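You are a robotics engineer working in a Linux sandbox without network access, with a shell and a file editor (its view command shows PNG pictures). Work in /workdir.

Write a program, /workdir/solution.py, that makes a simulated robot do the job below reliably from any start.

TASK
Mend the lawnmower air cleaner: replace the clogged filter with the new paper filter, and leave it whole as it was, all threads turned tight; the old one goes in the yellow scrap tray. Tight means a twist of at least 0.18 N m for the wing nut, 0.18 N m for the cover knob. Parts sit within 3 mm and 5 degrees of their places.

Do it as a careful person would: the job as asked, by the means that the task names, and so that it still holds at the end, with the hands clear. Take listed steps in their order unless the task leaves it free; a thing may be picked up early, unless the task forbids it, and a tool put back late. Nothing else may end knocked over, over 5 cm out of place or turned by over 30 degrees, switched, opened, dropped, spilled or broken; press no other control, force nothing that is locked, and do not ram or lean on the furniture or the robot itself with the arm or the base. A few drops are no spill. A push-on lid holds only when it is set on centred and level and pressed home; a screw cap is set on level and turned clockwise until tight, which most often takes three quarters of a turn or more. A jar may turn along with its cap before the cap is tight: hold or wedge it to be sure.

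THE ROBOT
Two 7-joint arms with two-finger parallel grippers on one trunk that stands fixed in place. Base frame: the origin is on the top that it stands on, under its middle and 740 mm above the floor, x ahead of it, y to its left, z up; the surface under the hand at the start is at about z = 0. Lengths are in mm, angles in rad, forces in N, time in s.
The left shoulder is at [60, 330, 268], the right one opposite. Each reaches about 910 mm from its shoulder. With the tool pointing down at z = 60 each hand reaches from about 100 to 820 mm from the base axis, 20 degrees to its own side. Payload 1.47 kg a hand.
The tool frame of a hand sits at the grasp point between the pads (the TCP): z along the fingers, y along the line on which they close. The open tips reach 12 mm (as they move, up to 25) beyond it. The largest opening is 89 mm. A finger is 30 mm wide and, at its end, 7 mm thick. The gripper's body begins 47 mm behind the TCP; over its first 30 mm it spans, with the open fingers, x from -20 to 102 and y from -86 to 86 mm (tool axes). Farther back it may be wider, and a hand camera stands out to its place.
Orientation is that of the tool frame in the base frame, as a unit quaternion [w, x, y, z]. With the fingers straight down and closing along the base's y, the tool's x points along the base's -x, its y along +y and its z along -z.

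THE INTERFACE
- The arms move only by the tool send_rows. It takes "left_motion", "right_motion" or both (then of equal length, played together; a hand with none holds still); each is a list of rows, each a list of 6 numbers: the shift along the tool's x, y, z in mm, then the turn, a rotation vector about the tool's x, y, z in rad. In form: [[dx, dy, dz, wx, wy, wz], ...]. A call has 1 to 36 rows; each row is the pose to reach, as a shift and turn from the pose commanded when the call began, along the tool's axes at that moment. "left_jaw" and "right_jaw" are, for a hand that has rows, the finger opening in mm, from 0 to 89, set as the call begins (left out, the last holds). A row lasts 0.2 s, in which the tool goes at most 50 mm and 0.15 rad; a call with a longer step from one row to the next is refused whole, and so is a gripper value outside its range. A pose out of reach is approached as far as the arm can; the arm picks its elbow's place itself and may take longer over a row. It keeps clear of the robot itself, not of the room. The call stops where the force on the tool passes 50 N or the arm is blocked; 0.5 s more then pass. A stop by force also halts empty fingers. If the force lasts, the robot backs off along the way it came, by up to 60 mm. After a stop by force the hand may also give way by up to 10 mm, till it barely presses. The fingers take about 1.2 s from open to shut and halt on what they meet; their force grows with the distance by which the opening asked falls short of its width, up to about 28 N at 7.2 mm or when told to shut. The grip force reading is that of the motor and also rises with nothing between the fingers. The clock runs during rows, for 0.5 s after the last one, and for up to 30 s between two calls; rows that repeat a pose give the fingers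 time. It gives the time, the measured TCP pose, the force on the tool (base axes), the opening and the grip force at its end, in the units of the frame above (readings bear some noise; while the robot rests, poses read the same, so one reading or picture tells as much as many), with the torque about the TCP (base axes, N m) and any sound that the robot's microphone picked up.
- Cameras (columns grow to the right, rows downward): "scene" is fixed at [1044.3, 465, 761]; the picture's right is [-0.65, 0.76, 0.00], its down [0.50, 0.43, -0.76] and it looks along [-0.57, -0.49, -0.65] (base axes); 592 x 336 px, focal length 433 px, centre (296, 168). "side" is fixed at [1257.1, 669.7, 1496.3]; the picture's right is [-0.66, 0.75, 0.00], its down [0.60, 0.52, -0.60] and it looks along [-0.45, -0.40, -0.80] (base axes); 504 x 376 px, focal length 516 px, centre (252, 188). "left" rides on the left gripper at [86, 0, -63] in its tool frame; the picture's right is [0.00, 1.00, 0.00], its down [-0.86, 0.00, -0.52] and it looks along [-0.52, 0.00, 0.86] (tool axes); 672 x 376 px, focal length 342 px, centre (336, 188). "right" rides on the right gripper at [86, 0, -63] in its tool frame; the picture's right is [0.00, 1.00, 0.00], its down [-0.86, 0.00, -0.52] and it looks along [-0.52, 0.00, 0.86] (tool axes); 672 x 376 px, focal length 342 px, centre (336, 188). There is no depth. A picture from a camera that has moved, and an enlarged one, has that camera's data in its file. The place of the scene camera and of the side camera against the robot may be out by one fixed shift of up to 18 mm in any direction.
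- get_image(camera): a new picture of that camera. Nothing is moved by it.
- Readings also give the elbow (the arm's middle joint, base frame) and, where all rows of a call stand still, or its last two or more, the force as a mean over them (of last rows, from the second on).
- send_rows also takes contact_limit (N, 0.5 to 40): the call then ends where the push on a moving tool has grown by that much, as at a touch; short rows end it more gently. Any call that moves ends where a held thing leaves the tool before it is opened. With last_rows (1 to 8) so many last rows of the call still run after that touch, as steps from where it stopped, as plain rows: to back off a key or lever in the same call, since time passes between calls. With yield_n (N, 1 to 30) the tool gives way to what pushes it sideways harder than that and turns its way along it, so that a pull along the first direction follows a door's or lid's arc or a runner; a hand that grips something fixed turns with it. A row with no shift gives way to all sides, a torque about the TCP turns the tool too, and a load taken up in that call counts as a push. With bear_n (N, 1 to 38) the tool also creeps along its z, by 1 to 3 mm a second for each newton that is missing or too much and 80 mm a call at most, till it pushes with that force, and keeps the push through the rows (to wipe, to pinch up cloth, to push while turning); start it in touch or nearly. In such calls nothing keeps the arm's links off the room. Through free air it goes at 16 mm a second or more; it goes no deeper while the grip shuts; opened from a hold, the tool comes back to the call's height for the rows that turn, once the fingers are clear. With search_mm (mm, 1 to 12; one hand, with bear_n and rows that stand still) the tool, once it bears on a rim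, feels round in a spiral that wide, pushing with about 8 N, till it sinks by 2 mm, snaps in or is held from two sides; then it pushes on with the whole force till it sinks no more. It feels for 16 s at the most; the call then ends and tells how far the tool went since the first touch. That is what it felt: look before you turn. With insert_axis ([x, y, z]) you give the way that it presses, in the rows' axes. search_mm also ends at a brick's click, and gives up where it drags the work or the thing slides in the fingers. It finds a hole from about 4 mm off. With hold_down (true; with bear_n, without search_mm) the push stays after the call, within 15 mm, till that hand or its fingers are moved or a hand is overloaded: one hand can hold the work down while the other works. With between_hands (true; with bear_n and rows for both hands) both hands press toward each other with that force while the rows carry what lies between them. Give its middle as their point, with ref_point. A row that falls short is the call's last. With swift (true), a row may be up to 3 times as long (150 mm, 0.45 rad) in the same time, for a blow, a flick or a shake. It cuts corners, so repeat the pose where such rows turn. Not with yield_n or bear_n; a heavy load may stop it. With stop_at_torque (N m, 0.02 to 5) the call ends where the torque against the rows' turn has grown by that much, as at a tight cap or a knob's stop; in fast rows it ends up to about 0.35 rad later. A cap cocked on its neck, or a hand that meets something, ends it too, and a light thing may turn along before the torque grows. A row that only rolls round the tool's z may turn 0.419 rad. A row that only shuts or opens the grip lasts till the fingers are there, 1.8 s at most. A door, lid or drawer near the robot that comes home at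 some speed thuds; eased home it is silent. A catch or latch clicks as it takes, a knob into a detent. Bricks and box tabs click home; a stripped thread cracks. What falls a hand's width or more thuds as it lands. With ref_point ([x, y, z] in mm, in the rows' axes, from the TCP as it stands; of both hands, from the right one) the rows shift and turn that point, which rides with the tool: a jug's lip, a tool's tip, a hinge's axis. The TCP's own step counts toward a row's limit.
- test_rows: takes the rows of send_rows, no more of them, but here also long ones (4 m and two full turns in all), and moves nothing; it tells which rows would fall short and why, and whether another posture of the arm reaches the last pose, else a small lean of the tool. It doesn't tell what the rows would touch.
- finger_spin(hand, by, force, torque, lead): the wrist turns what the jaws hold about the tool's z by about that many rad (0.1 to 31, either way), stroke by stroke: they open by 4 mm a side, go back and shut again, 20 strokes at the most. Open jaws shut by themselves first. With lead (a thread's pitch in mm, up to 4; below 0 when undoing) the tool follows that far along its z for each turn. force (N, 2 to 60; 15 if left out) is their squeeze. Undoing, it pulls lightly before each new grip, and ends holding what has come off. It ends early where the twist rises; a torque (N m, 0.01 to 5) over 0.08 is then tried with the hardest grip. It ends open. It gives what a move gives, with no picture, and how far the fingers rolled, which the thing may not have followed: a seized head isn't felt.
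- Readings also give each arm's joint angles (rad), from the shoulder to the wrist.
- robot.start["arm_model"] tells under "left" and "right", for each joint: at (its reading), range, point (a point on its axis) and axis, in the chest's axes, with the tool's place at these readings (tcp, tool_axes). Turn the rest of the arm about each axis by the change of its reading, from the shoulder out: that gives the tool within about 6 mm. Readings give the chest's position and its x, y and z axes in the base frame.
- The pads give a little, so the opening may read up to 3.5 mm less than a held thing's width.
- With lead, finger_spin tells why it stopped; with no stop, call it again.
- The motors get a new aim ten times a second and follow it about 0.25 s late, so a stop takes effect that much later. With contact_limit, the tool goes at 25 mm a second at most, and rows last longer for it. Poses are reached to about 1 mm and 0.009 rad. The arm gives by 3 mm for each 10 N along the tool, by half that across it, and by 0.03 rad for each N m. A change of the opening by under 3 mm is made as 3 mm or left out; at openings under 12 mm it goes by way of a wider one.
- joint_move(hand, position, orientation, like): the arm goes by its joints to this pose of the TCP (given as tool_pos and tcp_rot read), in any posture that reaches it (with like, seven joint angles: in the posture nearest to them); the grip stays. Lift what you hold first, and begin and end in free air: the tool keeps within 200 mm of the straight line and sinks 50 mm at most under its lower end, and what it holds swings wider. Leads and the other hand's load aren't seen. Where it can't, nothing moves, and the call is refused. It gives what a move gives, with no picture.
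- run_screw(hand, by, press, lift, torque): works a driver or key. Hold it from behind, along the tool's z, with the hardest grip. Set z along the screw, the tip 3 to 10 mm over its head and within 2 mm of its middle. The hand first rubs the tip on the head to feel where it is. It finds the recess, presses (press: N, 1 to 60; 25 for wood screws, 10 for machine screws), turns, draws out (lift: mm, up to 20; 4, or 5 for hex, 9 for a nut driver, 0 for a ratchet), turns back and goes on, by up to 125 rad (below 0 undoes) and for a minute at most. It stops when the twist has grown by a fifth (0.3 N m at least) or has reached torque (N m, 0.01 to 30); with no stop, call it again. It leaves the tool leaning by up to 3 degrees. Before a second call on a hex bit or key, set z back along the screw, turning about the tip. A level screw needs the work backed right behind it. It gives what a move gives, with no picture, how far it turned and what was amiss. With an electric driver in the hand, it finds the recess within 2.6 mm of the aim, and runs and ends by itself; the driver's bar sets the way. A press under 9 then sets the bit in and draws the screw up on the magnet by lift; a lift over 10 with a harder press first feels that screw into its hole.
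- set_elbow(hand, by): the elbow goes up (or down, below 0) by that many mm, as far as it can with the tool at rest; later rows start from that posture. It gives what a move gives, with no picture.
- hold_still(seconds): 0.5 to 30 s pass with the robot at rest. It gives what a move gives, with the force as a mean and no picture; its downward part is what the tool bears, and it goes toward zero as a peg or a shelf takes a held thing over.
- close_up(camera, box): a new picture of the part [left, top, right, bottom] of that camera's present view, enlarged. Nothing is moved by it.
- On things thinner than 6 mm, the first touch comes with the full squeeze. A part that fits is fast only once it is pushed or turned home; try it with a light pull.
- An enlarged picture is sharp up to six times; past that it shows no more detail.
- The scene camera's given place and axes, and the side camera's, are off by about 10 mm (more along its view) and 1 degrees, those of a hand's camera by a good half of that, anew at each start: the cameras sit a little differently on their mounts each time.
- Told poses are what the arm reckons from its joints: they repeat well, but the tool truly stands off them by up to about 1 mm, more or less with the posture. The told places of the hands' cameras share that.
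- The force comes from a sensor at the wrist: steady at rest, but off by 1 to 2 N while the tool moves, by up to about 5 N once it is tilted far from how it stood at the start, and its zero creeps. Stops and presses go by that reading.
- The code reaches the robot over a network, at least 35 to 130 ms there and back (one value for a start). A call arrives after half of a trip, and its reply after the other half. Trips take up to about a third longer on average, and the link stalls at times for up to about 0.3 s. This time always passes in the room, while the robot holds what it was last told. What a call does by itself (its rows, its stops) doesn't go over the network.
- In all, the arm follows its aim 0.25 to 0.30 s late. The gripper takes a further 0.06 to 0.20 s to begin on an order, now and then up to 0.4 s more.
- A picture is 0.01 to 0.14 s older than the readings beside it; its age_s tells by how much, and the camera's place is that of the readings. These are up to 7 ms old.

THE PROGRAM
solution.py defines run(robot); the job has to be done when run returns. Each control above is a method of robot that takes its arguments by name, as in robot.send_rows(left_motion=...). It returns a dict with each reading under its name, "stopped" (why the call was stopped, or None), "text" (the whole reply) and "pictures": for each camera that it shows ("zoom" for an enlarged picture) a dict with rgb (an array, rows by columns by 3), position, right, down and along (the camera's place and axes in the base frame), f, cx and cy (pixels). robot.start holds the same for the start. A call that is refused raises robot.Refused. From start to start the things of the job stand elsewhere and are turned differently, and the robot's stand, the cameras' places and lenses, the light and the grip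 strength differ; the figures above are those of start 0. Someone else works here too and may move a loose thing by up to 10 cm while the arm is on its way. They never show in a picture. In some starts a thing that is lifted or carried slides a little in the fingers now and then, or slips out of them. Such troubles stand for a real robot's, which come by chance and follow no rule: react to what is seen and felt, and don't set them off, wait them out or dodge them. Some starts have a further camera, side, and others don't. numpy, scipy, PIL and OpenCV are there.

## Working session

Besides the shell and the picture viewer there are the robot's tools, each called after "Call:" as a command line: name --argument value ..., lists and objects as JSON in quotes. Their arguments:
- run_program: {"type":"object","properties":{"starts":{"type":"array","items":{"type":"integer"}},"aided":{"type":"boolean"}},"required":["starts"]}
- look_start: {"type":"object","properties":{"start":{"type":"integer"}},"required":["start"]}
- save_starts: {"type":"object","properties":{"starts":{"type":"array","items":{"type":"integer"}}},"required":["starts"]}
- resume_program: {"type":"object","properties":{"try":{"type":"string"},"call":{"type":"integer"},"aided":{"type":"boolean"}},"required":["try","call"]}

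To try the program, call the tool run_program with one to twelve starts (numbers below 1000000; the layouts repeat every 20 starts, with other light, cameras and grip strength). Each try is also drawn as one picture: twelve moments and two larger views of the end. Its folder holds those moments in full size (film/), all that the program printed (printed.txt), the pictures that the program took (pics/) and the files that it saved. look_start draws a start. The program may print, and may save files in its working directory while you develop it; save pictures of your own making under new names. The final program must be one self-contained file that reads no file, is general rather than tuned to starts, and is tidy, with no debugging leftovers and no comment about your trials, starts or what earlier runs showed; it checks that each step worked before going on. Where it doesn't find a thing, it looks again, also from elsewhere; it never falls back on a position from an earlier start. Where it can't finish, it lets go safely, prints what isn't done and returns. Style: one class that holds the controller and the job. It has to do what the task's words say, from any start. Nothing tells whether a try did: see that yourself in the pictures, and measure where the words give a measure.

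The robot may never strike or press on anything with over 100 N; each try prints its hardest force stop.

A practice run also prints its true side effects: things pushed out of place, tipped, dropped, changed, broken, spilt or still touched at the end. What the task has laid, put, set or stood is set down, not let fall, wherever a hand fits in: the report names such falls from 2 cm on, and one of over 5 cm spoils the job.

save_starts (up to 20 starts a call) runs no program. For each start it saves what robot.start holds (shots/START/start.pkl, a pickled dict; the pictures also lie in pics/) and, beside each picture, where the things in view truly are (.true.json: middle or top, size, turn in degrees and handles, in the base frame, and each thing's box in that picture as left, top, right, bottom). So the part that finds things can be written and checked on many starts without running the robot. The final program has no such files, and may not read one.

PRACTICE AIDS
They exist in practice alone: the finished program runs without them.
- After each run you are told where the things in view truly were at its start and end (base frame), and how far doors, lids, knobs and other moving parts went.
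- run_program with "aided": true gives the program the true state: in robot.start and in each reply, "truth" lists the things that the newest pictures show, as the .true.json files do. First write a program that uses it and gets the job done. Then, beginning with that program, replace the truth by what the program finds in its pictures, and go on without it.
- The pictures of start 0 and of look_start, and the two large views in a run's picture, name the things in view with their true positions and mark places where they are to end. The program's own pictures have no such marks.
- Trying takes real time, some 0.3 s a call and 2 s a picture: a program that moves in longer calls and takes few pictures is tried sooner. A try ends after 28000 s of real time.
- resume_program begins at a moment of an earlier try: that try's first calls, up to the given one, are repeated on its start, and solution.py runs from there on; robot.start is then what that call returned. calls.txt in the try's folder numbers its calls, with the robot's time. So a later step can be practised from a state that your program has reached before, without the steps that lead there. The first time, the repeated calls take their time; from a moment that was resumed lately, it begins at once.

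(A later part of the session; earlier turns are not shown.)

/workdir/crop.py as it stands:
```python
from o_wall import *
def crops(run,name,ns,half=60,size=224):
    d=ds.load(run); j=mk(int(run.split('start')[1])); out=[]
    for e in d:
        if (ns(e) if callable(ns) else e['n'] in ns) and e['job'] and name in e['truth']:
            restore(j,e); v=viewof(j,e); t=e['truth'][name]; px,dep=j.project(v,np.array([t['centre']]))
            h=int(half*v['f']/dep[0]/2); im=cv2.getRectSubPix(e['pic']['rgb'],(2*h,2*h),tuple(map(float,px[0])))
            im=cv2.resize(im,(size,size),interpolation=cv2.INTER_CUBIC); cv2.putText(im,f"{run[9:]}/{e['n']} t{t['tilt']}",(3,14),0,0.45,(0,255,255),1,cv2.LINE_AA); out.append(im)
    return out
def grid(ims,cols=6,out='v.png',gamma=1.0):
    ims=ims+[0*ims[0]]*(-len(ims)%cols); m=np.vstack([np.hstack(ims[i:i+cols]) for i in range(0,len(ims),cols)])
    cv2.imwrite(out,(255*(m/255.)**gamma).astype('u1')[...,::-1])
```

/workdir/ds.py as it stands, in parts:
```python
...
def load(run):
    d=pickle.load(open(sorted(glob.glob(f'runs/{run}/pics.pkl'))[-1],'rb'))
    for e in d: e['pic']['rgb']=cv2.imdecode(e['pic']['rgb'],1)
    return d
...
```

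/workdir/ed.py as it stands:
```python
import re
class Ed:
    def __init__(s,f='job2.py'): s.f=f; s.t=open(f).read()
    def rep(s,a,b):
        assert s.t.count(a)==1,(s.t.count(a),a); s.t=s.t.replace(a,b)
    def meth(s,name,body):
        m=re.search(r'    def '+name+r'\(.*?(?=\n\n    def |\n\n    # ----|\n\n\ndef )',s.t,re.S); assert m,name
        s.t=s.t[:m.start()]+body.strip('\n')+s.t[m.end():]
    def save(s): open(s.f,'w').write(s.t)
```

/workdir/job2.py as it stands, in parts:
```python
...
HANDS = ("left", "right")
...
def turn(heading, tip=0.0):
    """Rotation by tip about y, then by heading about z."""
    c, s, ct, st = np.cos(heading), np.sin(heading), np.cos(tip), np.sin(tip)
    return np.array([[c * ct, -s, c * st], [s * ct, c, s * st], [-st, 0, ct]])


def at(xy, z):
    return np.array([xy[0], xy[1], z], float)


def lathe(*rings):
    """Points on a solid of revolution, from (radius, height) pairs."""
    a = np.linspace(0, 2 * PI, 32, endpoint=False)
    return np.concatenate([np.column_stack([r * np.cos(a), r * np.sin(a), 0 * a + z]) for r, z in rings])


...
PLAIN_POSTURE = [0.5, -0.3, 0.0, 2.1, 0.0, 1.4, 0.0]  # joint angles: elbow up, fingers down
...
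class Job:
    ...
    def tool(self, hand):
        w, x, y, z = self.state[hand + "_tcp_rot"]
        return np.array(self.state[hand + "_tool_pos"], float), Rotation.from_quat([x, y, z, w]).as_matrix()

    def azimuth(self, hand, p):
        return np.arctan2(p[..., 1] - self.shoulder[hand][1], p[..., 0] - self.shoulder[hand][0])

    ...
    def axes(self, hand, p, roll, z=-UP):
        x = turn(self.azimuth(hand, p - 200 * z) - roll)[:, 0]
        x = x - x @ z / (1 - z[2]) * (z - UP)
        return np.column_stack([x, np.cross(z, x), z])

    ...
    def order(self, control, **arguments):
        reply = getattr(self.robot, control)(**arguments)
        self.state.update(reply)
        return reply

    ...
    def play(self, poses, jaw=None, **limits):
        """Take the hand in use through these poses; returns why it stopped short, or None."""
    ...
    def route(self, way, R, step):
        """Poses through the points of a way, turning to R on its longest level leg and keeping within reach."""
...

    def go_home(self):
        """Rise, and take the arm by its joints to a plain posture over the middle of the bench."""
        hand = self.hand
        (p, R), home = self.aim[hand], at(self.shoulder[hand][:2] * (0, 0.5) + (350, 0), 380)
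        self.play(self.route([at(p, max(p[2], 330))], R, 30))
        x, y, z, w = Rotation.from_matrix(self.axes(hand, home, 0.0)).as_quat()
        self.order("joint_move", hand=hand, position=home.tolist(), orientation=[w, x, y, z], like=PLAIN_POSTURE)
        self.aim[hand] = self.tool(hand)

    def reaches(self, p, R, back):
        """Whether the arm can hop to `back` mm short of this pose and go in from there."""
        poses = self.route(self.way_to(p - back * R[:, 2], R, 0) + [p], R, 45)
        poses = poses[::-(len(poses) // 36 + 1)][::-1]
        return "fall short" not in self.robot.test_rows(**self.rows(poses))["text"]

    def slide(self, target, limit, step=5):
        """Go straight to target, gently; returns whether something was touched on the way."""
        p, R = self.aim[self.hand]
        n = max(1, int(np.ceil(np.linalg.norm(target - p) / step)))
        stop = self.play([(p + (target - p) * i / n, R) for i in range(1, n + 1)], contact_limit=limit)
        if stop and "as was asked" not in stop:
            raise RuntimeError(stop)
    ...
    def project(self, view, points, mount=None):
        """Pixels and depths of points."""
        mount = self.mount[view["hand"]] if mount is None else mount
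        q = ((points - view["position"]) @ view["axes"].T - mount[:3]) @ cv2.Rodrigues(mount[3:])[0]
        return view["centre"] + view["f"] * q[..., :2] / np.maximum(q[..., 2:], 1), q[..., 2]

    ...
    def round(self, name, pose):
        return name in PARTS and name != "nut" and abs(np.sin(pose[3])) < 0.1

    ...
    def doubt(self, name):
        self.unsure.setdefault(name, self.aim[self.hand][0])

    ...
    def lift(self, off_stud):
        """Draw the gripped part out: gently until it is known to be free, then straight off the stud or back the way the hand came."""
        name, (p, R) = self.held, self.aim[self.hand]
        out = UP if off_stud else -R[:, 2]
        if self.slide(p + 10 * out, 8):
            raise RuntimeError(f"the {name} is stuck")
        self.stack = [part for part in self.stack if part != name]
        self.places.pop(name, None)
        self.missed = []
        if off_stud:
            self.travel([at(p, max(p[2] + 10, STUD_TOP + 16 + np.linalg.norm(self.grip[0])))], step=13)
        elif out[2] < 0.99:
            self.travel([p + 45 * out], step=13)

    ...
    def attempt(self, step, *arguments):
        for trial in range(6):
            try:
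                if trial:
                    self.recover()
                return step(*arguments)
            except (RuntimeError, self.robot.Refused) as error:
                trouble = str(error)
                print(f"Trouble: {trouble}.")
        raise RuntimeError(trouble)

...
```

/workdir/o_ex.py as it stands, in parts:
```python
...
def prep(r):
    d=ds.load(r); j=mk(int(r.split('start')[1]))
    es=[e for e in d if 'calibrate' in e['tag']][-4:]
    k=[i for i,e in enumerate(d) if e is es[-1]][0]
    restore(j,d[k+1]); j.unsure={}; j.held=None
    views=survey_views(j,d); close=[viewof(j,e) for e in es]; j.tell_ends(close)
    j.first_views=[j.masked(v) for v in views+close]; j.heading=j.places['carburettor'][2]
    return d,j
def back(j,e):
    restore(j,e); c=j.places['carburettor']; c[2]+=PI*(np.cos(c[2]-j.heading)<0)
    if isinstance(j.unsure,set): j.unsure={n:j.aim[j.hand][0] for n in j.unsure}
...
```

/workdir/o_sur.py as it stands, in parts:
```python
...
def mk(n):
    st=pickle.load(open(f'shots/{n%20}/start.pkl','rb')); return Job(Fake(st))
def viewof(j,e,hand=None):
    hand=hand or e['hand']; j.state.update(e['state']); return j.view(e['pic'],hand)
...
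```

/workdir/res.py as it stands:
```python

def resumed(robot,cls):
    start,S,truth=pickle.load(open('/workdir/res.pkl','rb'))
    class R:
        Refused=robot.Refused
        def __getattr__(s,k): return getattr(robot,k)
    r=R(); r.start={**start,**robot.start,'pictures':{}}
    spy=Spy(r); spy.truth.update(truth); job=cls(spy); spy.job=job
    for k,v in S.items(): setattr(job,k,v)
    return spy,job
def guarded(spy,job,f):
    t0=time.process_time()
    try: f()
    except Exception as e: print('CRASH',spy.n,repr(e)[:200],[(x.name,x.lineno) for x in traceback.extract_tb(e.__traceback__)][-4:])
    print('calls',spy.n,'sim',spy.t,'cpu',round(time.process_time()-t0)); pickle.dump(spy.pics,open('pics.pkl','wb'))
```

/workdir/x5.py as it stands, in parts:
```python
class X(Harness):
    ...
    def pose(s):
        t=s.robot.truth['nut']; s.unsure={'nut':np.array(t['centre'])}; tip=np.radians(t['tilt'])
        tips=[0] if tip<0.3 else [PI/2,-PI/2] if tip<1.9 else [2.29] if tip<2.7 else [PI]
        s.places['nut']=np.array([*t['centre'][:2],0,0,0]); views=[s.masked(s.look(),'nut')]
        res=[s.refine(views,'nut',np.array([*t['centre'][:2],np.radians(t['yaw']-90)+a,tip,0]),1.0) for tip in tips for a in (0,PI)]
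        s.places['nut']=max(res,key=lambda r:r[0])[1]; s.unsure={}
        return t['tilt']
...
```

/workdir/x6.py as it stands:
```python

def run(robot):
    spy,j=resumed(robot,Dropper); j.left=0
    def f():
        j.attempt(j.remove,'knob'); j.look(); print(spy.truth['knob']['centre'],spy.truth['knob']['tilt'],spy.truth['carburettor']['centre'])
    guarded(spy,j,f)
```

View /workdir/v.png

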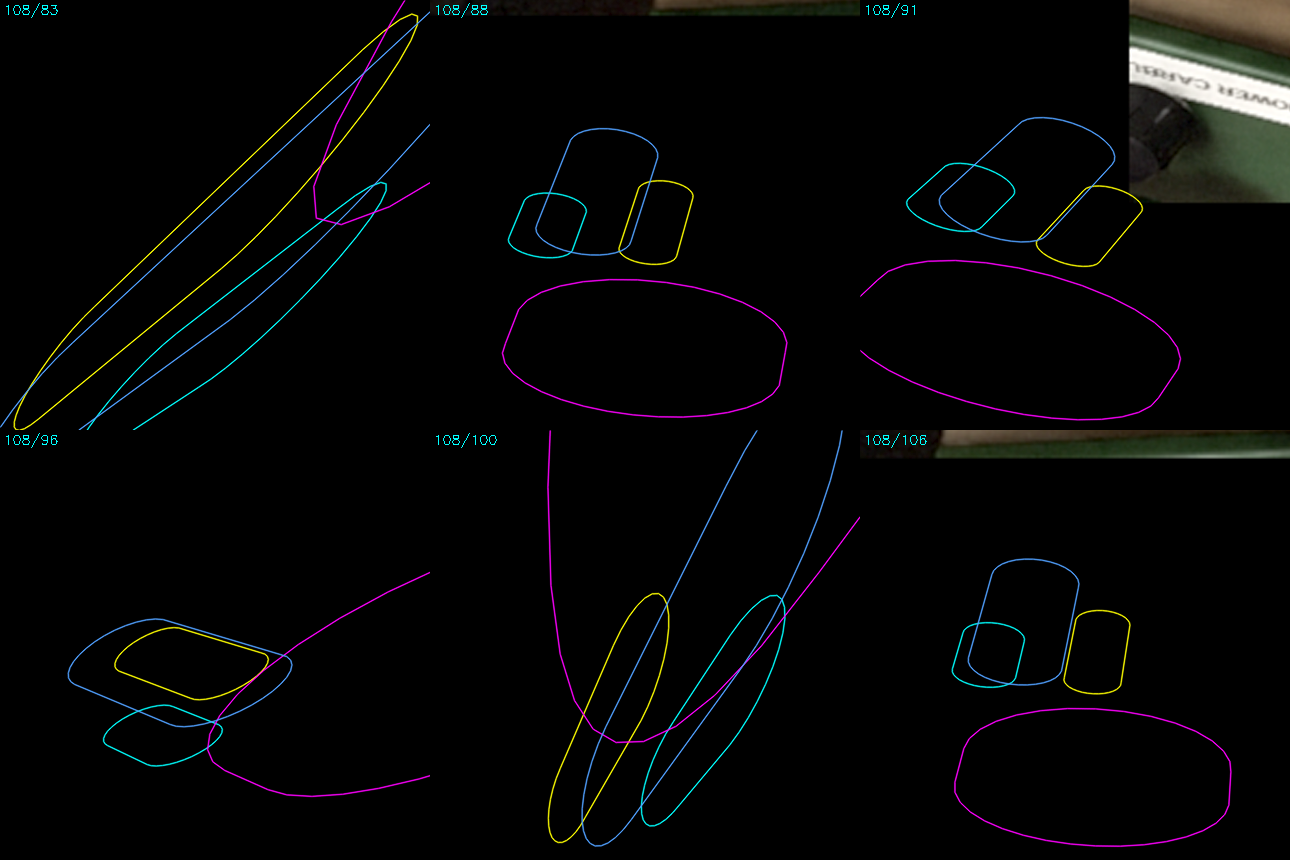

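```bash
cd /workdir && cat > t_b2.py <<'EOF'
from o_ex import *
M=[lathe((10,42),(10,52))+(35,-25,0), lathe((9,38),(9,54))+(0,-22,0), lathe((42,68),(42,76)), lathe((16,14),(16,40))+(35,0,0)]
d,j=prep('038_start108'); d2=ds.load('041_start108'); ims=[]; size=430; span=150
for n in (9,12,16,65,69,72):
    e=[e for e in d2 if e['n']==n][0]; back(j,e); v=viewof(j,e); pose=j.places['carburettor']; R=turn(pose[2])
    px,dep=j.project(v,np.array([at(pose,40)+15*R[:,0]-20*R[:,1]])); h=span*v['f']/dep[0]/2; s=size/(2*h); o=px[0]-h
    im=cv2.warpAffine(e['pic']['rgb'],np.array([[s,0,-o[0]*s],[0,s,-o[1]*s]]),(size,size),flags=cv2.INTER_CUBIC); im=(255*(im/255.)**0.6).astype('u1')
    for k,pts in enumerate(M):
        q=(j.project(v,pts@R.T+at(pose,0))[0]-o)*s
        cv2.polylines(im,[cv2.convexHull(np.round(q*16).astype(np.int32))],True,[(0,255,255),(255,255,0),(255,0,255),(80,160,255)][k%4],1,cv2.LINE_AA,4)
    ims.append(im)
grid(ims,3)
EOF
python t_b2.py
```

```text
(no output)
```

View /workdir/v.png

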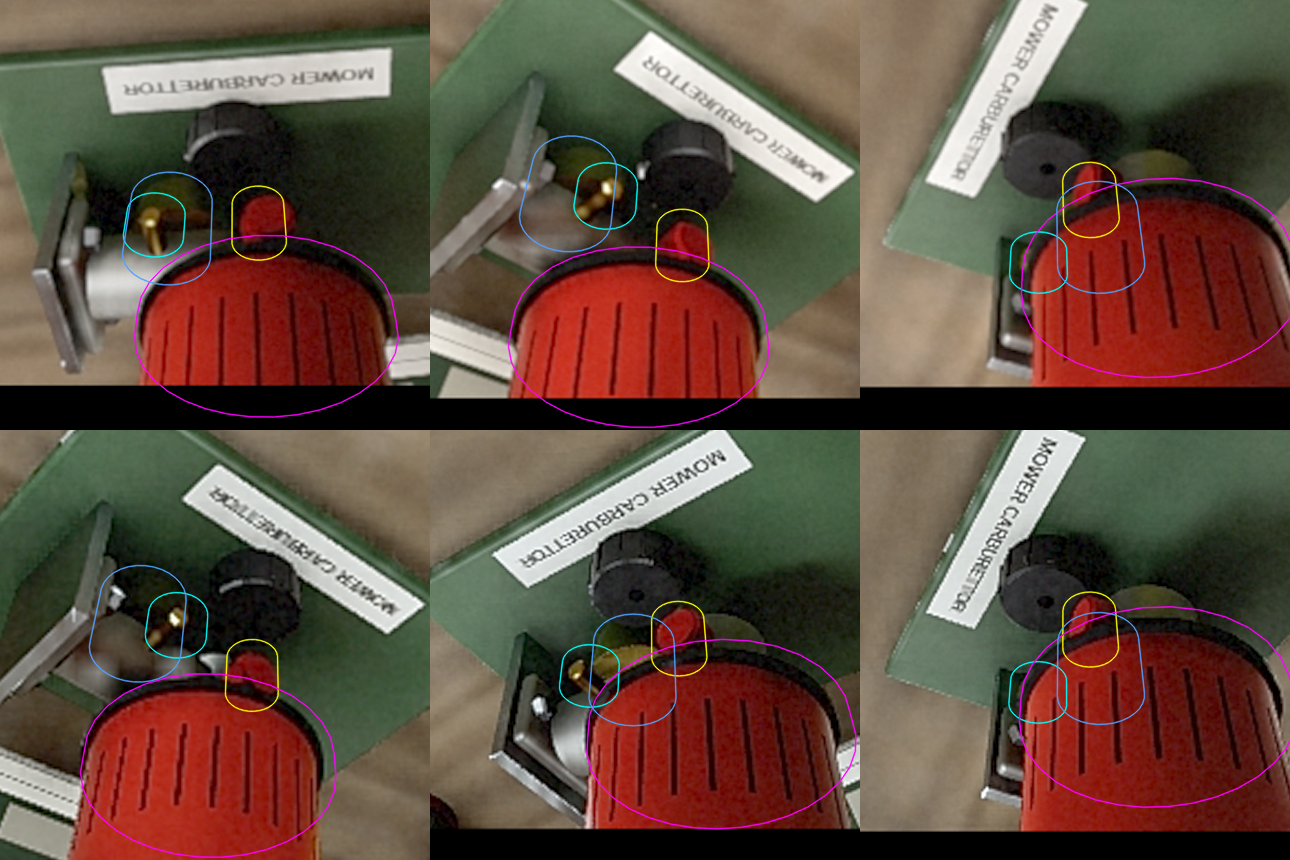

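```bash
cd /workdir && tail -5 runs/041_start108/calls.txt | cut -c1-200; grep -h -B1 "REFUSED" runs/03[3-9]*/trace.txt | cut -c1-220 | head -40
cat > x7.py <<'EOF'

def run(robot):
    spy,j=resumed(robot,Dropper); j.left=0; j.hand='left'; j.aim={h:j.tool(h) for h in HANDS}
    def q(): return np.round(j.state['left_joint angles'],1)
    def f():
        print(q(),j.aim['left'][0])
        p,R=j.aim['left']
        for home,roll in [((350,165,380),0),((450,200,380),0),((300,300,450),0),((350,165,280),0),((350,165,500),0),((350,165,380),1.5),((350,165,380),-1.5)]:
            home=np.array(home,float); x,y,z,w=Rotation.from_matrix(j.axes('left',home,roll)).as_quat()
            try:
                j.order('joint_move',hand='left',position=home.tolist(),orientation=[w,x,y,z],like=PLAIN_POSTURE); print('ok',home,roll,q()); return
            except robot.Refused as e: print('no',home,roll)
        home=np.array((350,165,380.)); print(j.play(j.route([home],j.axes('left',home,0),30)),q())
        j.go_home(); print(q())
    guarded(spy,j,f)
EOF
cat job2.py dbg2.py har2.py res.py x7.py > solution.py
```

```text
137 279.3 s send_rows
138 280.1 s send_rows
139 283.3 s send_rows
140 284.2 s send_rows
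141 285.3 s send_rows
592 948.7 send_rows l examine/look_around/first_in_reach/go_home [ 265.4 -151.9  330.3] lean 0.0 q [ 0.4  1.5 -2.5] elb [ 17. 191. 528.] F [0.0, 0.2, -0.3] Tz 0.01 w 88.8 None   
REFUSED joint_move examine/look_around/first_in_reach/go_home it found no way there; nothing moved
--
230 530.4 send_rows r set_down/first_in_reach/mind_wrist/go_home [ 408.9 -116.6  330.7] lean 0.95 q [-1.4  0.7  0.7] elb [  84. -606.  377.] F [0.1, -0.1, 0.1] Tz -0.08 w 55.6 new filter  in-hand [ 9. -1. 24.] tilt 89 ya
REFUSED joint_move set_down/first_in_reach/mind_wrist/go_home it found no way there; nothing moved
```

Call:
resume_program --try "041_start108" --call 139 --aided true

```text
start 108: the program ran to its end; ended at 288 s after 10 calls; force stops 0; side effects: ac knob is still touched; picture: runs/042_start108/film.png
truly, at the start (base frame, mm): mower carburettor middle [337.0, -6.0, 84.0], turned -144.0 degrees; paper filter middle [189.0, -177.0, 26.0], turned -164.0 degrees; air filter cover middle [337.0, -6.0, 113.0], turned -144.0 degrees; cover knob middle [337.0, -6.0, 163.0], turned -144.0 degrees; yellow scrap tray top [515.0, 150.0, 4.0], turned -135.0 degrees; yellow scrap tray middle [515.0, 150.0, 18.0], turned -135.0 degrees; leaflet middle [586.0, -74.0, 133.0], turned -138.0 degrees; pliers middle [282.0, 355.0, 8.0], turned -137.0 degrees
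truly, at the end (base frame, mm): mower carburettor middle [339.0, -18.0, 84.0], turned -144.0 degrees; paper filter middle [189.0, -177.0, 26.0], turned -164.0 degrees; air filter cover middle [341.0, -25.0, 127.0], turned -131.0 degrees; wing nut middle [339.0, -18.0, 137.0], turned -143.0 degrees; cover knob middle [338.0, 171.0, 364.0], turned -49.0 degrees; yellow scrap tray top [515.0, 150.0, 4.0], turned -135.0 degrees; leaflet middle [586.0, -74.0, 133.0], turned -138.0 degrees; yellow scrap tray middle [515.0, 150.0, 18.0], turned -135.0 degrees; pliers middle [282.0, 355.0, 8.0], turned -137.0 degrees
[ 1.5 -0.9 -0.4  2.6  2.2 -0.2 -2.5] [311.6  31.9 329. ]
no [350. 165. 380.] 0
no [450. 200. 380.] 0
no [300. 300. 450.] 0
no [350. 165. 280.] 0
no [350. 165. 500.] 0
no [350. 165. 380.] 1.5
no [350. 165. 380.] -1.5
None [ 2.4 -0.5 -1.3  1.6  2.6 -1.7 -2.6]
CRASH 2 Refused('it found no way there; nothing moved') [('order', 256), ('f', 1337), ('call', 68), ('_answer', 54)]
calls 2 sim 287.4 cpu 0
```

```bash
cd /workdir && cat > p20.py <<'EOF'
from ed import Ed
e=Ed()
e.meth("go_home",'''
    def go_home(self):
        """Rise, and take the arm by its joints to a plain posture over the middle of the bench."""
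        hand, shoulder = self.hand, self.shoulder[self.hand]
        (p, R), home = self.aim[hand], at(shoulder[:2] * (0, 0.5) + (350, 0), 380)
        plain, outward = self.axes(hand, home, 0.0), turn(self.azimuth(hand, home))[:, 0]
        self.play(self.route([at(p, max(p[2], 330))], R, 30))
        try:
            self.change_posture(home, plain, PLAIN_POSTURE)
        except self.robot.Refused:
            self.play(self.route([home], plain, 30))
            if self.state[hand + "_joint angles"][5] < 0:  # a wrist that has flipped over must be straight to flip back
                for like in (self.state[hand + "_joint angles"], PLAIN_POSTURE):
                    self.change_posture(at(shoulder + 560 * outward, 620), self.axes(hand, home, 0.0, outward), like)
            self.change_posture(home, plain, PLAIN_POSTURE)

    def change_posture(self, p, R, like):
        x, y, z, w = Rotation.from_matrix(R).as_quat()
        self.order("joint_move", hand=self.hand, position=p.tolist(), orientation=[w, x, y, z], like=like)
        self.aim[self.hand] = self.tool(self.hand)
''')
e.rep('''        if self.slide(p + 10 * out, 8):
            raise RuntimeError(f"the {name} is stuck")
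''','''        if all(self.slide(p + 10 * out, 8) for _ in range(1 if off_stud else 2)):
            self.held = None
            self.doubt(name)
            raise RuntimeError(f"the {name} is stuck")
''')
e.rep("for trial in range(6):\n            try:","for trial in range(10):\n            try:")
e.save()
EOF
python p20.py; sed -i 's/for trial in range(6):/for trial in range(10):/' har2.py
cat > x7.py <<'EOF'

def run(robot):
    spy,j=resumed(robot,Dropper); j.left=0; j.hand='left'; j.aim={h:j.tool(h) for h in HANDS}
    def q(): return np.round(j.state['left_joint angles'],1)
    def f():
        j.go_home(); print(q())
    guarded(spy,j,f)
EOF
cat job2.py dbg2.py har2.py res.py x7.py > solution.py
```

```text
(no output)
```

Call:
resume_program --try "041_start108" --call 139 --aided true

```text
start 108: the program ran to its end; ended at 290 s after 5 calls; force stops 0; side effects: ac knob is still touched; picture: runs/043_start108/film.png
truly, at the start (base frame, mm): mower carburettor middle [337.0, -6.0, 84.0], turned -144.0 degrees; paper filter middle [189.0, -177.0, 26.0], turned -164.0 degrees; air filter cover middle [337.0, -6.0, 113.0], turned -144.0 degrees; cover knob middle [337.0, -6.0, 163.0], turned -144.0 degrees; yellow scrap tray top [515.0, 150.0, 4.0], turned -135.0 degrees; yellow scrap tray middle [515.0, 150.0, 18.0], turned -135.0 degrees; leaflet middle [586.0, -74.0, 133.0], turned -138.0 degrees; pliers middle [282.0, 355.0, 8.0], turned -137.0 degrees
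truly, at the end (base frame, mm): mower carburettor middle [339.0, -18.0, 84.0], turned -144.0 degrees; paper filter middle [189.0, -177.0, 26.0], turned -164.0 degrees; air filter cover middle [341.0, -25.0, 127.0], turned -131.0 degrees; wing nut middle [339.0, -18.0, 137.0], turned -143.0 degrees; cover knob middle [560.0, 46.0, 606.0], turned 180.0 degrees; yellow scrap tray top [515.0, 150.0, 4.0], turned -135.0 degrees; leaflet middle [586.0, -74.0, 133.0], turned -138.0 degrees
CRASH 3 Refused('it found no way there; nothing moved') [('order', 256), ('f', 1350), ('call', 68), ('_answer', 54)]
calls 3 sim 289.4 cpu 0
```

```bash
cd /workdir && cat runs/043_start108/trace.txt | cut -c1-250
```

```text
1 284.2 send_rows l guarded/go_home [311.4  31.9 329.5] lean 1.14 q [ 2.2 -0.2 -2.5] elb [ 71. 527. 491.] F [-0.4, -0.1, 0.6] Tz 0.05 w 32.8 None   
REFUSED joint_move guarded/go_home/change_posture it found no way there; nothing moved
2 287.0 send_rows l guarded/go_home [349.2 164.3 379.9] lean 0.0 q [ 2.6 -1.7 -2.6] elb [197. 376. 528.] F [0.0, -0.3, -0.4] Tz 0.0 w 32.8 None   
   MOVED knob [315.  25. 311.] [338. 171. 365.]
3 289.4 joint_move l guarded/go_home/change_posture [547.   53.9 619.6] lean 1.57 q [ 1.2 -0.8 -1.7] elb [165. 421. 531.] F [-0.3, 0.1, -0.2] Tz 0.0 w 32.8 None   
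   MOVED knob [338. 171. 365.] [560.  46. 606.]
REFUSED joint_move guarded/go_home/change_posture it found no way there; nothing moved
```

```bash
cd /workdir && cat > p21.py <<'EOF'
from ed import Ed
e=Ed()
e.meth("go_home",'''
    def go_home(self):
        """Rise, and take the arm by its joints to a plain posture over the middle of the bench, in stages if need be."""
        hand = self.hand
        (p, R), home = self.aim[hand], self.tool_at(PLAIN_POSTURE)
        self.play(self.route([at(p, max(p[2], 330))], R, 30))
        try:
            self.change_posture(PLAIN_POSTURE)
        except self.robot.Refused:
            self.play(self.route([home[0]], home[1], 30))
            for angles in np.linspace(self.state[hand + "_joint angles"], PLAIN_POSTURE, 6)[1:]:
                self.change_posture(angles)
''')
e.meth("change_posture",'''
    def change_posture(self, angles):
        p, R = self.tool_at(angles)
        x, y, z, w = Rotation.from_matrix(R).as_quat()
        self.order("joint_move", hand=self.hand, position=p.tolist(), orientation=[w, x, y, z], like=angles.tolist())
        self.aim[self.hand] = self.tool(self.hand)
''')
e.rep('''    def azimuth(self, hand, p):''','''    def tool_at(self, angles):
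        """The pose of the hand in use at these joint angles."""
        model = {key: np.array(value) for key, value in self.robot.start["arm_model"][self.hand].items()}
        p, R = model["tcp"], model["tool_axes"].T
        for point, swing in zip(model["point"][::-1], (model["axis"] * (angles - model["at"])[:, None])[::-1]):
            swing = Rotation.from_rotvec(swing).as_matrix()
            p, R = point + swing @ (p - point), swing @ R
        return p + self.state["chest position"], R

    def azimuth(self, hand, p):''')
e.rep("PLAIN_POSTURE = [0.5, -0.3, 0.0, 2.1, 0.0, 1.4, 0.0]","PLAIN_POSTURE = np.array([0.5, -0.3, 0.0, 2.1, 0.0, 1.4, 0.0])")
e.save()
EOF
cp job2.py job2_k.py; python p21.py; cat > t_fk.py <<'EOF'
from o_ex import *
j=mk(108); print(j.robot.start['arm_model']['left'])
np.set_printoptions(precision=2,suppress=True)
for h in HANDS:
    j.hand=h; p,R=j.tool_at(np.array(j.state[h+'_joint angles'])); print(p,j.tool(h)[0],R,j.tool(h)[1]); p,R=j.tool_at(PLAIN_POSTURE); print('plain',p,R,j.roll(h,p,R))
j.hand='left'
for q in np.linspace([2.4,-0.5,-1.3,1.6,2.6,-1.7,-2.6],PLAIN_POSTURE,6): p,R=j.tool_at(q); print(p,R[:,2])
EOF
python t_fk.py; grep -h "joint_move" runs/03*/trace.txt | grep -v REFUSED | cut -c1-200 | head -5; grep -n "import\|def mk" o_wall.py | head
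```

```text
{'at': [1.15907, -0.38589, -0.44593, 1.934, -0.16214, 1.55945, -2.39669], 'range': [[-3.05433, 3.05433], [-2.02458, 2.05949], [-3.05433, 3.05433], [-0.05236, 3.15905], [-3.05433, 3.05433], [-1.65806, 3.10669], [-3.05433, 3.05433]], 'point': [[60.0, 330.0, 0.0], [60.0, 330.0, 0.0], [15.9, 431.1, 271.5], [54.2, 399.9, 289.3], [315.3, 176.6, 361.8], [315.3, 176.6, 361.8], [371.2, 125.1, 264.8]], 'axis': [[0.0, 0.0, -1.0], [0.9164, 0.4002, 0.0], [0.1506, -0.3449, -0.9265], [0.6669, 0.7273, -0.1623], [-0.7357, 0.6772, 0.0117], [0.6773, 0.7358, -0.001], [0.0009, 0.0005, 1.0]], 'slides': [False, False, False, False, False, False, False], 'tcp': [371.0, 125.0, 115.0], 'tool_axes': [[-1.0, -0.0008, 0.0009], [-0.0008, 1.0, -0.0005], [-0.0009, -0.0005, -1.0]]}
[371.41 125.46 383.09] [371.3 124.9 382.8] [[-1. -0. -0.]
 [-0.  1. -0.]
 [ 0. -0. -1.]] [[-1.  0. -0.]
 [ 0.  1.  0.]
 [ 0.  0. -1.]]
plain [390.34 149.84 310.45] [[ 0.88 -0.48 -0.05]
 [-0.48 -0.88  0.03]
 [-0.06  0.   -1.  ]] 0.00018748649513389282
[ 348.47 -179.    353.19] [ 348.  -179.6  352.9] [[-1.  0.  0.]
 [ 0.  1. -0.]
 [-0. -0. -1.]] [[-1.  0.  0.]
 [ 0.  1.  0.]
 [ 0.  0. -1.]]
plain [ 390.26 -149.5   310.4 ] [[ 0.88  0.48 -0.05]
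 [ 0.48 -0.88 -0.03]
 [-0.06  0.   -1.  ]] 5.262395865335279e-05
[350.57 181.16 391.2 ] [ 0.04  0.05 -1.  ]
[525.47 173.68 457.58] [ 0.75 -0.15 -0.64]
[586.24 128.68 615.46] [ 0.9  -0.43 -0.06]
[527.07  19.44 648.08] [ 0.6  -0.8  -0.05]
[455.4  -11.5  483.73] [ 0.28 -0.71 -0.65]
[390.34 149.84 310.45] [-0.05  0.03 -1.  ]
65 176.9 joint_move r toss/go_home [ 349.4 -164.9  379.8] lean 0.0 q [ 0.6  1.8 -0.7] elb [ -45. -151.  481.] F [0.4, -0.4, -0.2] Tz -0.02 w 79.9 None   
251 418.0 joint_move r toss/go_home [ 349.4 -165.2  379.7] lean 0.0 q [ 0.6  1.8 -0.7] elb [ -46. -150.  480.] F [0.3, 0.2, 0.2] Tz -0.01 w 79.9 None   
346 580.9 joint_move r toss/go_home [ 350.1 -164.8  380.1] lean 0.0 q [ 0.6  1.8 -0.7] elb [ -45. -150.  481.] F [0.2, 0.2, 0.2] Tz -0.02 w 79.9 None   
383 649.2 joint_move r toss/go_home [ 350.1 -164.8  379.9] lean 0.0 q [ 0.6  1.8 -0.7] elb [ -45. -151.  481.] F [0.1, 0.1, 0.3] Tz -0.02 w 79.7 None   
510 859.3 joint_move r toss/go_home [ 349.7 -164.7  380.2] lean 0.0 q [ 0.6  1.8 -0.7] elb [ -45. -150.  481.] F [0.5, -0.2, 0.1] Tz -0.02 w 80.5 None   
1:import sys,glob
2:from o_sur import *
```

```bash
cd /workdir && sed -i 's/\[0.5, -0.3, 0.0, 2.1, 0.0, 1.4, 0.0\]/[0.5, -0.43, 0.0, 1.98, 0.0, 1.59, 0.0]/' job2.py && sed -n 1,12p o_sur.py && python t_fk.py | sed -n '7,10p;16,30p'; cat job2.py dbg2.py har2.py res.py x7.py > solution.py
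```

```text
import sys,time,pickle,numpy as np,cv2,ds
import job2 as J
from job2 import *
NAMES={'knob':'cover knob','cover':'air filter cover','nut':'wing nut','old filter':'clogged filter','new filter':'paper filter','carburettor':'mower carburettor','tray':'yellow scrap tray','leaflet':'leaflet'}
class Fake:
    Refused=KeyError
    def __init__(s,start): s.start=start
def mk(n):
    st=pickle.load(open(f'shots/{n%20}/start.pkl','rb')); return Job(Fake(st))
def viewof(j,e,hand=None):
    hand=hand or e['hand']; j.state.update(e['state']); return j.view(e['pic'],hand)
if __name__=='__main__':
plain [361.01 165.86 394.32] [[ 0.88 -0.48  0.  ]
 [-0.48 -0.88 -0.  ]
 [ 0.    0.   -1.  ]] 0.00021931059072510806
[ 348.47 -179.    353.19] [ 348.  -179.6  352.9] [[-1.  0.  0.]
 [ 0.48 -0.88  0.  ]
 [ 0.    0.   -1.  ]] 3.5446066294575473e-05
[350.57 181.16 391.2 ] [ 0.04  0.05 -1.  ]
[534.95 171.92 467.58] [ 0.76 -0.2  -0.61]
[586.46 139.31 653.49] [ 0.88 -0.48  0.03]
[499.47  40.74 713.69] [ 0.53 -0.85  0.06]
[416.68   7.7  561.85] [ 0.25 -0.77 -0.59]
[361.01 165.86 394.32] [ 0. -0. -1.]
```

Call:
resume_program --try "041_start108" --call 139 --aided true

```text
start 108: the program ran to its end; ended at 290 s after 6 calls; force stops 0; side effects: ac knob is still touched; picture: runs/044_start108/film.png
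truly, at the start (base frame, mm): mower carburettor middle [337.0, -6.0, 84.0], turned -144.0 degrees; paper filter middle [189.0, -177.0, 26.0], turned -164.0 degrees; air filter cover middle [337.0, -6.0, 113.0], turned -144.0 degrees; cover knob middle [337.0, -6.0, 163.0], turned -144.0 degrees; yellow scrap tray top [515.0, 150.0, 4.0], turned -135.0 degrees; yellow scrap tray middle [515.0, 150.0, 18.0], turned -135.0 degrees; leaflet middle [586.0, -74.0, 133.0], turned -138.0 degrees; pliers middle [282.0, 355.0, 8.0], turned -137.0 degrees
truly, at the end (base frame, mm): mower carburettor middle [339.0, -18.0, 84.0], turned -144.0 degrees; paper filter middle [189.0, -177.0, 26.0], turned -164.0 degrees; air filter cover middle [341.0, -25.0, 127.0], turned -131.0 degrees; wing nut middle [339.0, -18.0, 137.0], turned -143.0 degrees; cover knob middle [633.0, 146.0, 617.0], turned 152.0 degrees; yellow scrap tray top [515.0, 150.0, 4.0], turned -135.0 degrees; leaflet middle [586.0, -74.0, 133.0], turned -138.0 degrees
CRASH 4 Refused('it found no way there; nothing moved') [('order', 265), ('f', 1357), ('call', 68), ('_answer', 54)]
calls 4 sim 290.4 cpu 0
```

```bash
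cd /workdir && cat runs/044_start108/trace.txt | cut -c1-250; cat job2.py dbg2.py har2.py res.py x6.py > solution.py
```

```text
1 284.1 send_rows l guarded/go_home [311.4  31.9 329.4] lean 1.14 q [ 2.2 -0.2 -2.5] elb [ 71. 527. 491.] F [-0.4, -0.1, 0.3] Tz 0.05 w 32.8 None   
REFUSED joint_move guarded/go_home/change_posture it found no way there; nothing moved
2 287.2 send_rows l guarded/go_home [360.3 165.  394.4] lean 0.0 q [ 2.8 -1.7 -2.7] elb [178. 352. 540.] F [0.2, -0.6, -0.6] Tz 0.0 w 32.8 None   
   MOVED knob [314.  25. 310.] [348. 172. 379.]
3 288.7 joint_move l guarded/go_home/change_posture [555.2 180.9 452.9] lean 0.86 q [ 2.2 -1.  -2.2] elb [156. 391. 543.] F [-0.5, 0.0, -0.4] Tz 0.03 w 32.8 None   
   MOVED knob [348. 172. 379.] [557. 178. 432.]
4 290.4 joint_move l guarded/go_home/change_posture [621.5 156.8 631.1] lean 1.55 q [ 1.7 -0.3 -1.7] elb [112. 408. 551.] F [-0.2, 0.3, 0.0] Tz -0.04 w 32.8 None   
   MOVED knob [557. 178. 432.] [633. 146. 617.]
REFUSED joint_move guarded/go_home/change_posture it found no way there; nothing moved
```

Call:
resume_program --try "038_start108" --call 59 --aided true

```text
start 108: the program ran to its end; ended at 495 s after 198 calls; force stops 0; side effects: ac base is still touched; picture: runs/045_start108/film.png
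truly, at the start (base frame, mm): mower carburettor middle [337.0, -6.0, 84.0], turned -144.0 degrees; paper filter middle [189.0, -177.0, 26.0], turned -164.0 degrees; air filter cover middle [337.0, -6.0, 113.0], turned -144.0 degrees; cover knob middle [337.0, -6.0, 163.0], turned -144.0 degrees; yellow scrap tray top [515.0, 150.0, 4.0], turned -135.0 degrees; yellow scrap tray middle [515.0, 150.0, 18.0], turned -135.0 degrees; leaflet middle [586.0, -74.0, 133.0], turned -138.0 degrees; pliers middle [282.0, 355.0, 8.0], turned -137.0 degrees
truly, at the end (base frame, mm): mower carburettor middle [337.0, -6.0, 84.0], turned -145.0 degrees; paper filter middle [189.0, -177.0, 26.0], turned -164.0 degrees; air filter cover middle [337.0, -6.0, 113.0], turned -144.0 degrees; cover knob middle [312.0, 18.0, 22.0], turned 113.0 degrees; yellow scrap tray top [515.0, 150.0, 4.0], turned -135.0 degrees; yellow scrap tray middle [515.0, 150.0, 18.0], turned -135.0 degrees; leaflet middle [586.0, -74.0, 133.0], turned -138.0 degrees; pliers middle [282.0, 355.0, 8.0], turned -137.0 degrees
 180P {c21 the fingers touched something on the way to the } 180P {c39 the fingers touched something on the way to the } 180P {c59 the fingers touched something on the way to the } 180P {c80 the fingers touched something on the way to the } 180P {c101 the fingers touched something on the way to the } 180P {c119 the fingers touched something on the way to the } 180P {c140 the fingers touched something on the way to the } 180P {c159 the fingers touched something on the way to the } 180P {c179 the fingers touched something on the way to the } 180P {c198 the fingers touched something on the way to the }CRASH 198 RuntimeError('the fingers touched something on the way to the knob') [('guarded',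 1460), ('f', 1467), ('attempt', 1438)]
calls 198 sim 495.4 cpu 16
```

```bash
cd /workdir && grep -B1 -h TROUBLE runs/045_start108/trace.txt | grep slide | cut -c1-190; grep -h "pick/travel" runs/045_start108/trace.txt | cut -c1-150; grep -h "NOTE knob" runs/045_start108/trace.txt | cut -c1-60
```

```text
21 182.6 send_rows r remove/fetch/pick/slide [307.1  31.9  52.8] lean 0.75 q [-0.8  1.5 -0.3] elb [ 208. -167.  469.] F [-3.1, 2.3, -1.7] Tz 0.13 w 54.0 None  stopped in row 14 (right hand):
39 204.9 send_rows r remove/fetch/pick/slide [306.3  31.5  52.1] lean 0.75 q [-0.8  1.6 -0.3] elb [ 214. -168.  465.] F [-3.0, 2.0, -1.5] Tz 0.13 w 53.2 None  stopped in row 13 (right hand):
59 238.2 send_rows l remove/fetch/pick/slide [307.8  33.9  40.1] lean 1.15 q [ 2.2  1.1 -3.1] elb [166. 284. 542.] F [-0.1, 2.5, 0.0] Tz 0.13 w 54.0 None  stopped in row 15 (left hand): the 
80 282.3 send_rows r remove/fetch/pick/slide [304.4  27.   49. ] lean 0.75 q [-0.9  1.7 -0.2] elb [ 251. -185.  444.] F [-4.4, 0.6, -2.2] Tz 0.13 w 53.2 None  stopped in row 14 (right hand):
101 315.7 send_rows l remove/fetch/pick/slide [309.7  34.2  39.9] lean 1.15 q [ 2.2  1.1 -3. ] elb [163. 274. 542.] F [-0.6, 1.2, 0.9] Tz 0.06 w 54.0 None  stopped in row 15 (left hand): the
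119 353.2 send_rows l remove/fetch/pick/slide [308.2  33.9  39.6] lean 1.15 q [ 2.2  1.1 -3. ] elb [153. 259. 542.] F [-0.3, 1.3, 0.2] Tz 0.07 w 54.0 None  stopped in row 14 (left hand): the
140 396.4 send_rows r remove/fetch/pick/slide [304.4  28.3  51.8] lean 0.76 q [-1.   1.7 -0.1] elb [ 259. -186.  436.] F [-4.7, -0.6, -2.2] Tz 0.15 w 54.5 None  stopped in row 12 (right hand
159 419.4 send_rows r remove/fetch/pick/slide [305.9  31.3  52.9] lean 0.75 q [-0.9  1.6 -0.2] elb [ 234. -177.  455.] F [-3.4, 2.7, -1.5] Tz 0.13 w 52.8 None  stopped in row 12 (right hand)
179 451.5 send_rows l remove/fetch/pick/slide [310.4  33.9  39.8] lean 1.14 q [ 2.2  1.1 -3. ] elb [162. 274. 542.] F [-0.2, 1.4, -0.3] Tz 0.11 w 54.0 None  stopped in row 15 (left hand): th
198 495.4 send_rows l remove/fetch/pick/slide [310.6  34.   40.6] lean 1.15 q [ 0.5 -0.6 -2.4] elb [218. 573. 201.] F [0.0, 0.8, 0.1] Tz 0.05 w 54.0 None  stopped in row 14 (left hand): the 
20 179.3 send_rows r remove/fetch/pick/travel [299.8  49.   74. ] lean 0.75 q [-0.8  1.6 -0.3] elb [ 202. -163.  469.] F [-2.2, 1.5, -1.1] Tz 0.14 w 5
38 201.8 send_rows r remove/fetch/pick/travel [299.4  48.   73.9] lean 0.75 q [-0.8  1.6 -0.3] elb [ 208. -164.  466.] F [-2.3, 1.3, -1.1] Tz 0.17 w 5
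58 234.5 send_rows l remove/fetch/pick/travel [300.7  65.   55.3] lean 1.15 q [ 2.1  1.1 -3. ] elb [140. 305. 554.] F [-0.5, 0.1, 0.9] Tz 0.07 w 54.0 
79 278.9 send_rows r remove/fetch/pick/travel [296.2  47.6  74.6] lean 0.75 q [-0.9  1.7 -0.2] elb [ 240. -175.  447.] F [-2.4, 1.4, -1.0] Tz 0.17 w 5
100 312.1 send_rows l remove/fetch/pick/travel [303.2  65.7  55.5] lean 1.15 q [ 2.1  1.1 -3. ] elb [138. 297. 553.] F [-0.6, 0.1, 0.7] Tz 0.08 w 54.0
118 349.7 send_rows l remove/fetch/pick/travel [301.3  64.5  55.2] lean 1.15 q [ 2.1  1.1 -3. ] elb [134. 288. 553.] F [-0.5, 0.1, 0.6] Tz 0.06 w 54.0
139 393.4 send_rows r remove/fetch/pick/travel [297.3  46.9  73.8] lean 0.75 q [-1.   1.8 -0.2] elb [ 252. -178.  437.] F [-2.4, 1.4, -1.3] Tz 0.17 w 
158 416.3 send_rows r remove/fetch/pick/travel [299.5  47.9  73.7] lean 0.75 q [-0.9  1.7 -0.2] elb [ 228. -171.  455.] F [-2.5, 1.6, -1.1] Tz 0.17 w 
178 447.9 send_rows l remove/fetch/pick/travel [302.5  66.   54.6] lean 1.14 q [ 2.1  1.1 -3. ] elb [138. 296. 553.] F [-0.5, 0.2, 0.7] Tz 0.08 w 54.0
197 491.9 send_rows l remove/fetch/pick/travel [303.8  65.3  55.4] lean 1.15 q [ 0.7 -0.5 -2.5] elb [180. 601. 238.] F [-0.4, 0.1, 0.4] Tz 0.05 w 54.0
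   NOTE knob -1.00 0.00 d[ 25.4 -22.9] h0/113.0 tip0.0 z154
   NOTE knob 0.55 0.25 d[-4.7  1.8] h163/113.0 tip0.4 z12 | 
   NOTE knob 0.03 0.12 d[-202.8  282.9] h142/113.0 tip1.6 z0
   NOTE knob 0.44 0.19 d[ 1.3 -0.4] h-0/113.0 tip0.0 z12 | 0
   NOTE knob 0.41 0.20 d[ 0.7 -1. ] h-0/113.0 tip0.0 z12 | 0
   NOTE knob 0.42 0.19 d[ 0.1 -1.2] h-0/113.0 tip0.0 z12 | 0
   NOTE knob 0.40 0.21 d[-1.4 -2.1] h-0/113.0 tip0.0 z12 | 0
   NOTE knob 0.43 0.19 d[ 1.1 -1.7] h0/113.0 tip0.0 z12 | 0.
   NOTE knob 0.42 0.23 d[-0.2 -2.5] h-0/113.0 tip0.0 z12 | 0
   NOTE knob 0.39 0.23 d[-1.2 -3.1] h-0/113.0 tip0.0 z12 | 0
   NOTE knob 0.44 0.23 d[ 0.4 -2.1] h-0/113.0 tip0.0 z12 | 0
   NOTE knob 0.43 0.21 d[ 1.3 -1.5] h-0/113.0 tip0.0 z12 | 0
   NOTE knob 0.38 0.25 d[ 1.5 -1.8] h-0/113.0 tip0.0 z12 | 0
```

```bash
cd /workdir && cat > p22.py <<'EOF'
from ed import Ed
e=Ed()
e.rep("> (2 if true else 5):","> (2 if true else 12):")
e.meth("go_home",'''
    def go_home(self):
        """Rise, and take the arm by its joints to a plain posture over the middle of the bench, by rows if it finds no way."""
        hand = self.hand
        (p, R), (home, plain) = self.aim[hand], self.tool_at(PLAIN_POSTURE)
        self.play(self.route([at(p, max(p[2], 330))], R, 30))
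        x, y, z, w = Rotation.from_matrix(plain).as_quat()
        try:
            self.order("joint_move", hand=hand, position=home.tolist(), orientation=[w, x, y, z], like=PLAIN_POSTURE.tolist())
            self.aim[hand] = self.tool(hand)
        except self.robot.Refused:
            self.play(self.route([home], plain, 30))
            self.play([self.tool_at(angles) for angles in np.linspace(self.state[hand + "_joint angles"], PLAIN_POSTURE, 30)])
''')
import re
e.t=re.sub(r'\n\n    def change_posture\(.*?(?=\n\n    def )','',e.t,flags=re.S)
e.save()
EOF
python p22.py; cat job2.py dbg2.py har2.py res.py x7.py > solution.py
```

```text
(no output)
```

Call:
resume_program --try "041_start108" --call 139 --aided true

```text
start 108: the program ran to its end; ended at 297 s after 5 calls; force stops 0; side effects: ac knob is still touched; picture: runs/046_start108/film.png
truly, at the start (base frame, mm): mower carburettor middle [337.0, -6.0, 84.0], turned -144.0 degrees; paper filter middle [189.0, -177.0, 26.0], turned -164.0 degrees; air filter cover middle [337.0, -6.0, 113.0], turned -144.0 degrees; cover knob middle [337.0, -6.0, 163.0], turned -144.0 degrees; yellow scrap tray top [515.0, 150.0, 4.0], turned -135.0 degrees; yellow scrap tray middle [515.0, 150.0, 18.0], turned -135.0 degrees; leaflet middle [586.0, -74.0, 133.0], turned -138.0 degrees; pliers middle [282.0, 355.0, 8.0], turned -137.0 degrees
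truly, at the end (base frame, mm): mower carburettor middle [339.0, -18.0, 84.0], turned -144.0 degrees; paper filter middle [189.0, -177.0, 26.0], turned -164.0 degrees; air filter cover middle [341.0, -25.0, 127.0], turned -131.0 degrees; wing nut middle [339.0, -18.0, 137.0], turned -143.0 degrees; cover knob middle [348.0, 173.0, 378.0], turned -47.0 degrees; yellow scrap tray top [515.0, 150.0, 4.0], turned -135.0 degrees; leaflet middle [586.0, -74.0, 133.0], turned -138.0 degrees; yellow scrap tray middle [515.0, 150.0, 18.0], turned -135.0 degrees; pliers middle [282.0, 355.0, 8.0], turned -137.0 degrees
[ 2.5 -0.4 -1.5  1.5  2.8 -1.7 -2.7]
calls 4 sim 296.9 cpu 0
```

```bash
cd /workdir && cat runs/046_start108/trace.txt | cut -c1-250; cat job2.py dbg2.py har2.py res.py x6.py > solution.py
```

```text
1 284.1 send_rows l guarded/go_home [311.4  31.9 329.5] lean 1.14 q [ 2.2 -0.2 -2.5] elb [ 71. 527. 491.] F [-0.3, -0.2, 0.4] Tz 0.04 w 32.8 None   
REFUSED joint_move guarded/go_home it found no way there; nothing moved
2 287.0 send_rows l guarded/go_home [359.5 165.  394.1] lean 0.0 q [ 2.8 -1.7 -2.7] elb [178. 354. 540.] F [-0.2, -0.7, -0.7] Tz 0.0 w 32.8 None   
   MOVED knob [315.  25. 311.] [348. 171. 379.]
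3 294.8 send_rows l guarded/go_home [401.7  51.7 482.1] lean 0.59 q [ 2.3 -1.6 -2.7] elb [250. 351. 496.] F [-0.3, -0.3, -0.1] Tz 0.03 w 32.8 None   
   MOVED knob [348. 171. 379.] [395.  52. 462.]
4 296.9 send_rows l guarded/go_home [360.1 165.8 394. ] lean 0.0 q [ 2.8 -1.7 -2.7] elb [178. 354. 540.] F [0.2, -0.5, -0.3] Tz 0.0 w 32.8 None   
```

Call:
resume_program --try "038_start108" --call 59 --aided true

```text
start 108: the program ran to its end; ended at 314 s after 98 calls; force stops 0; side effects: none; picture: runs/047_start108/film.png
truly, at the start (base frame, mm): mower carburettor middle [337.0, -6.0, 84.0], turned -144.0 degrees; paper filter middle [189.0, -177.0, 26.0], turned -164.0 degrees; air filter cover middle [337.0, -6.0, 113.0], turned -144.0 degrees; cover knob middle [337.0, -6.0, 163.0], turned -144.0 degrees; yellow scrap tray top [515.0, 150.0, 4.0], turned -135.0 degrees; yellow scrap tray middle [515.0, 150.0, 18.0], turned -135.0 degrees; leaflet middle [586.0, -74.0, 133.0], turned -138.0 degrees; pliers middle [282.0, 355.0, 8.0], turned -137.0 degrees
truly, at the end (base frame, mm): mower carburettor middle [337.0, -6.0, 84.0], turned -144.0 degrees; paper filter middle [189.0, -177.0, 26.0], turned -164.0 degrees; air filter cover middle [337.0, -6.0, 113.0], turned -144.0 degrees; cover knob middle [259.0, 130.0, 10.0], turned -172.0 degrees; yellow scrap tray top [515.0, 150.0, 4.0], turned -135.0 degrees; pliers middle [282.0, 355.0, 8.0], turned -137.0 degrees; yellow scrap tray middle [515.0, 150.0, 18.0], turned -135.0 degrees; leaflet middle [586.0, -74.0, 133.0], turned -138.0 degrees
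 180P {c21 the fingers touched something on the way to the } 180P 90 {c83 a pose was out of reach}[259.0, 130.0, 10.0] 0 [337.0, -6.0, 84.0]
calls 98 sim 313.9 cpu 7
```

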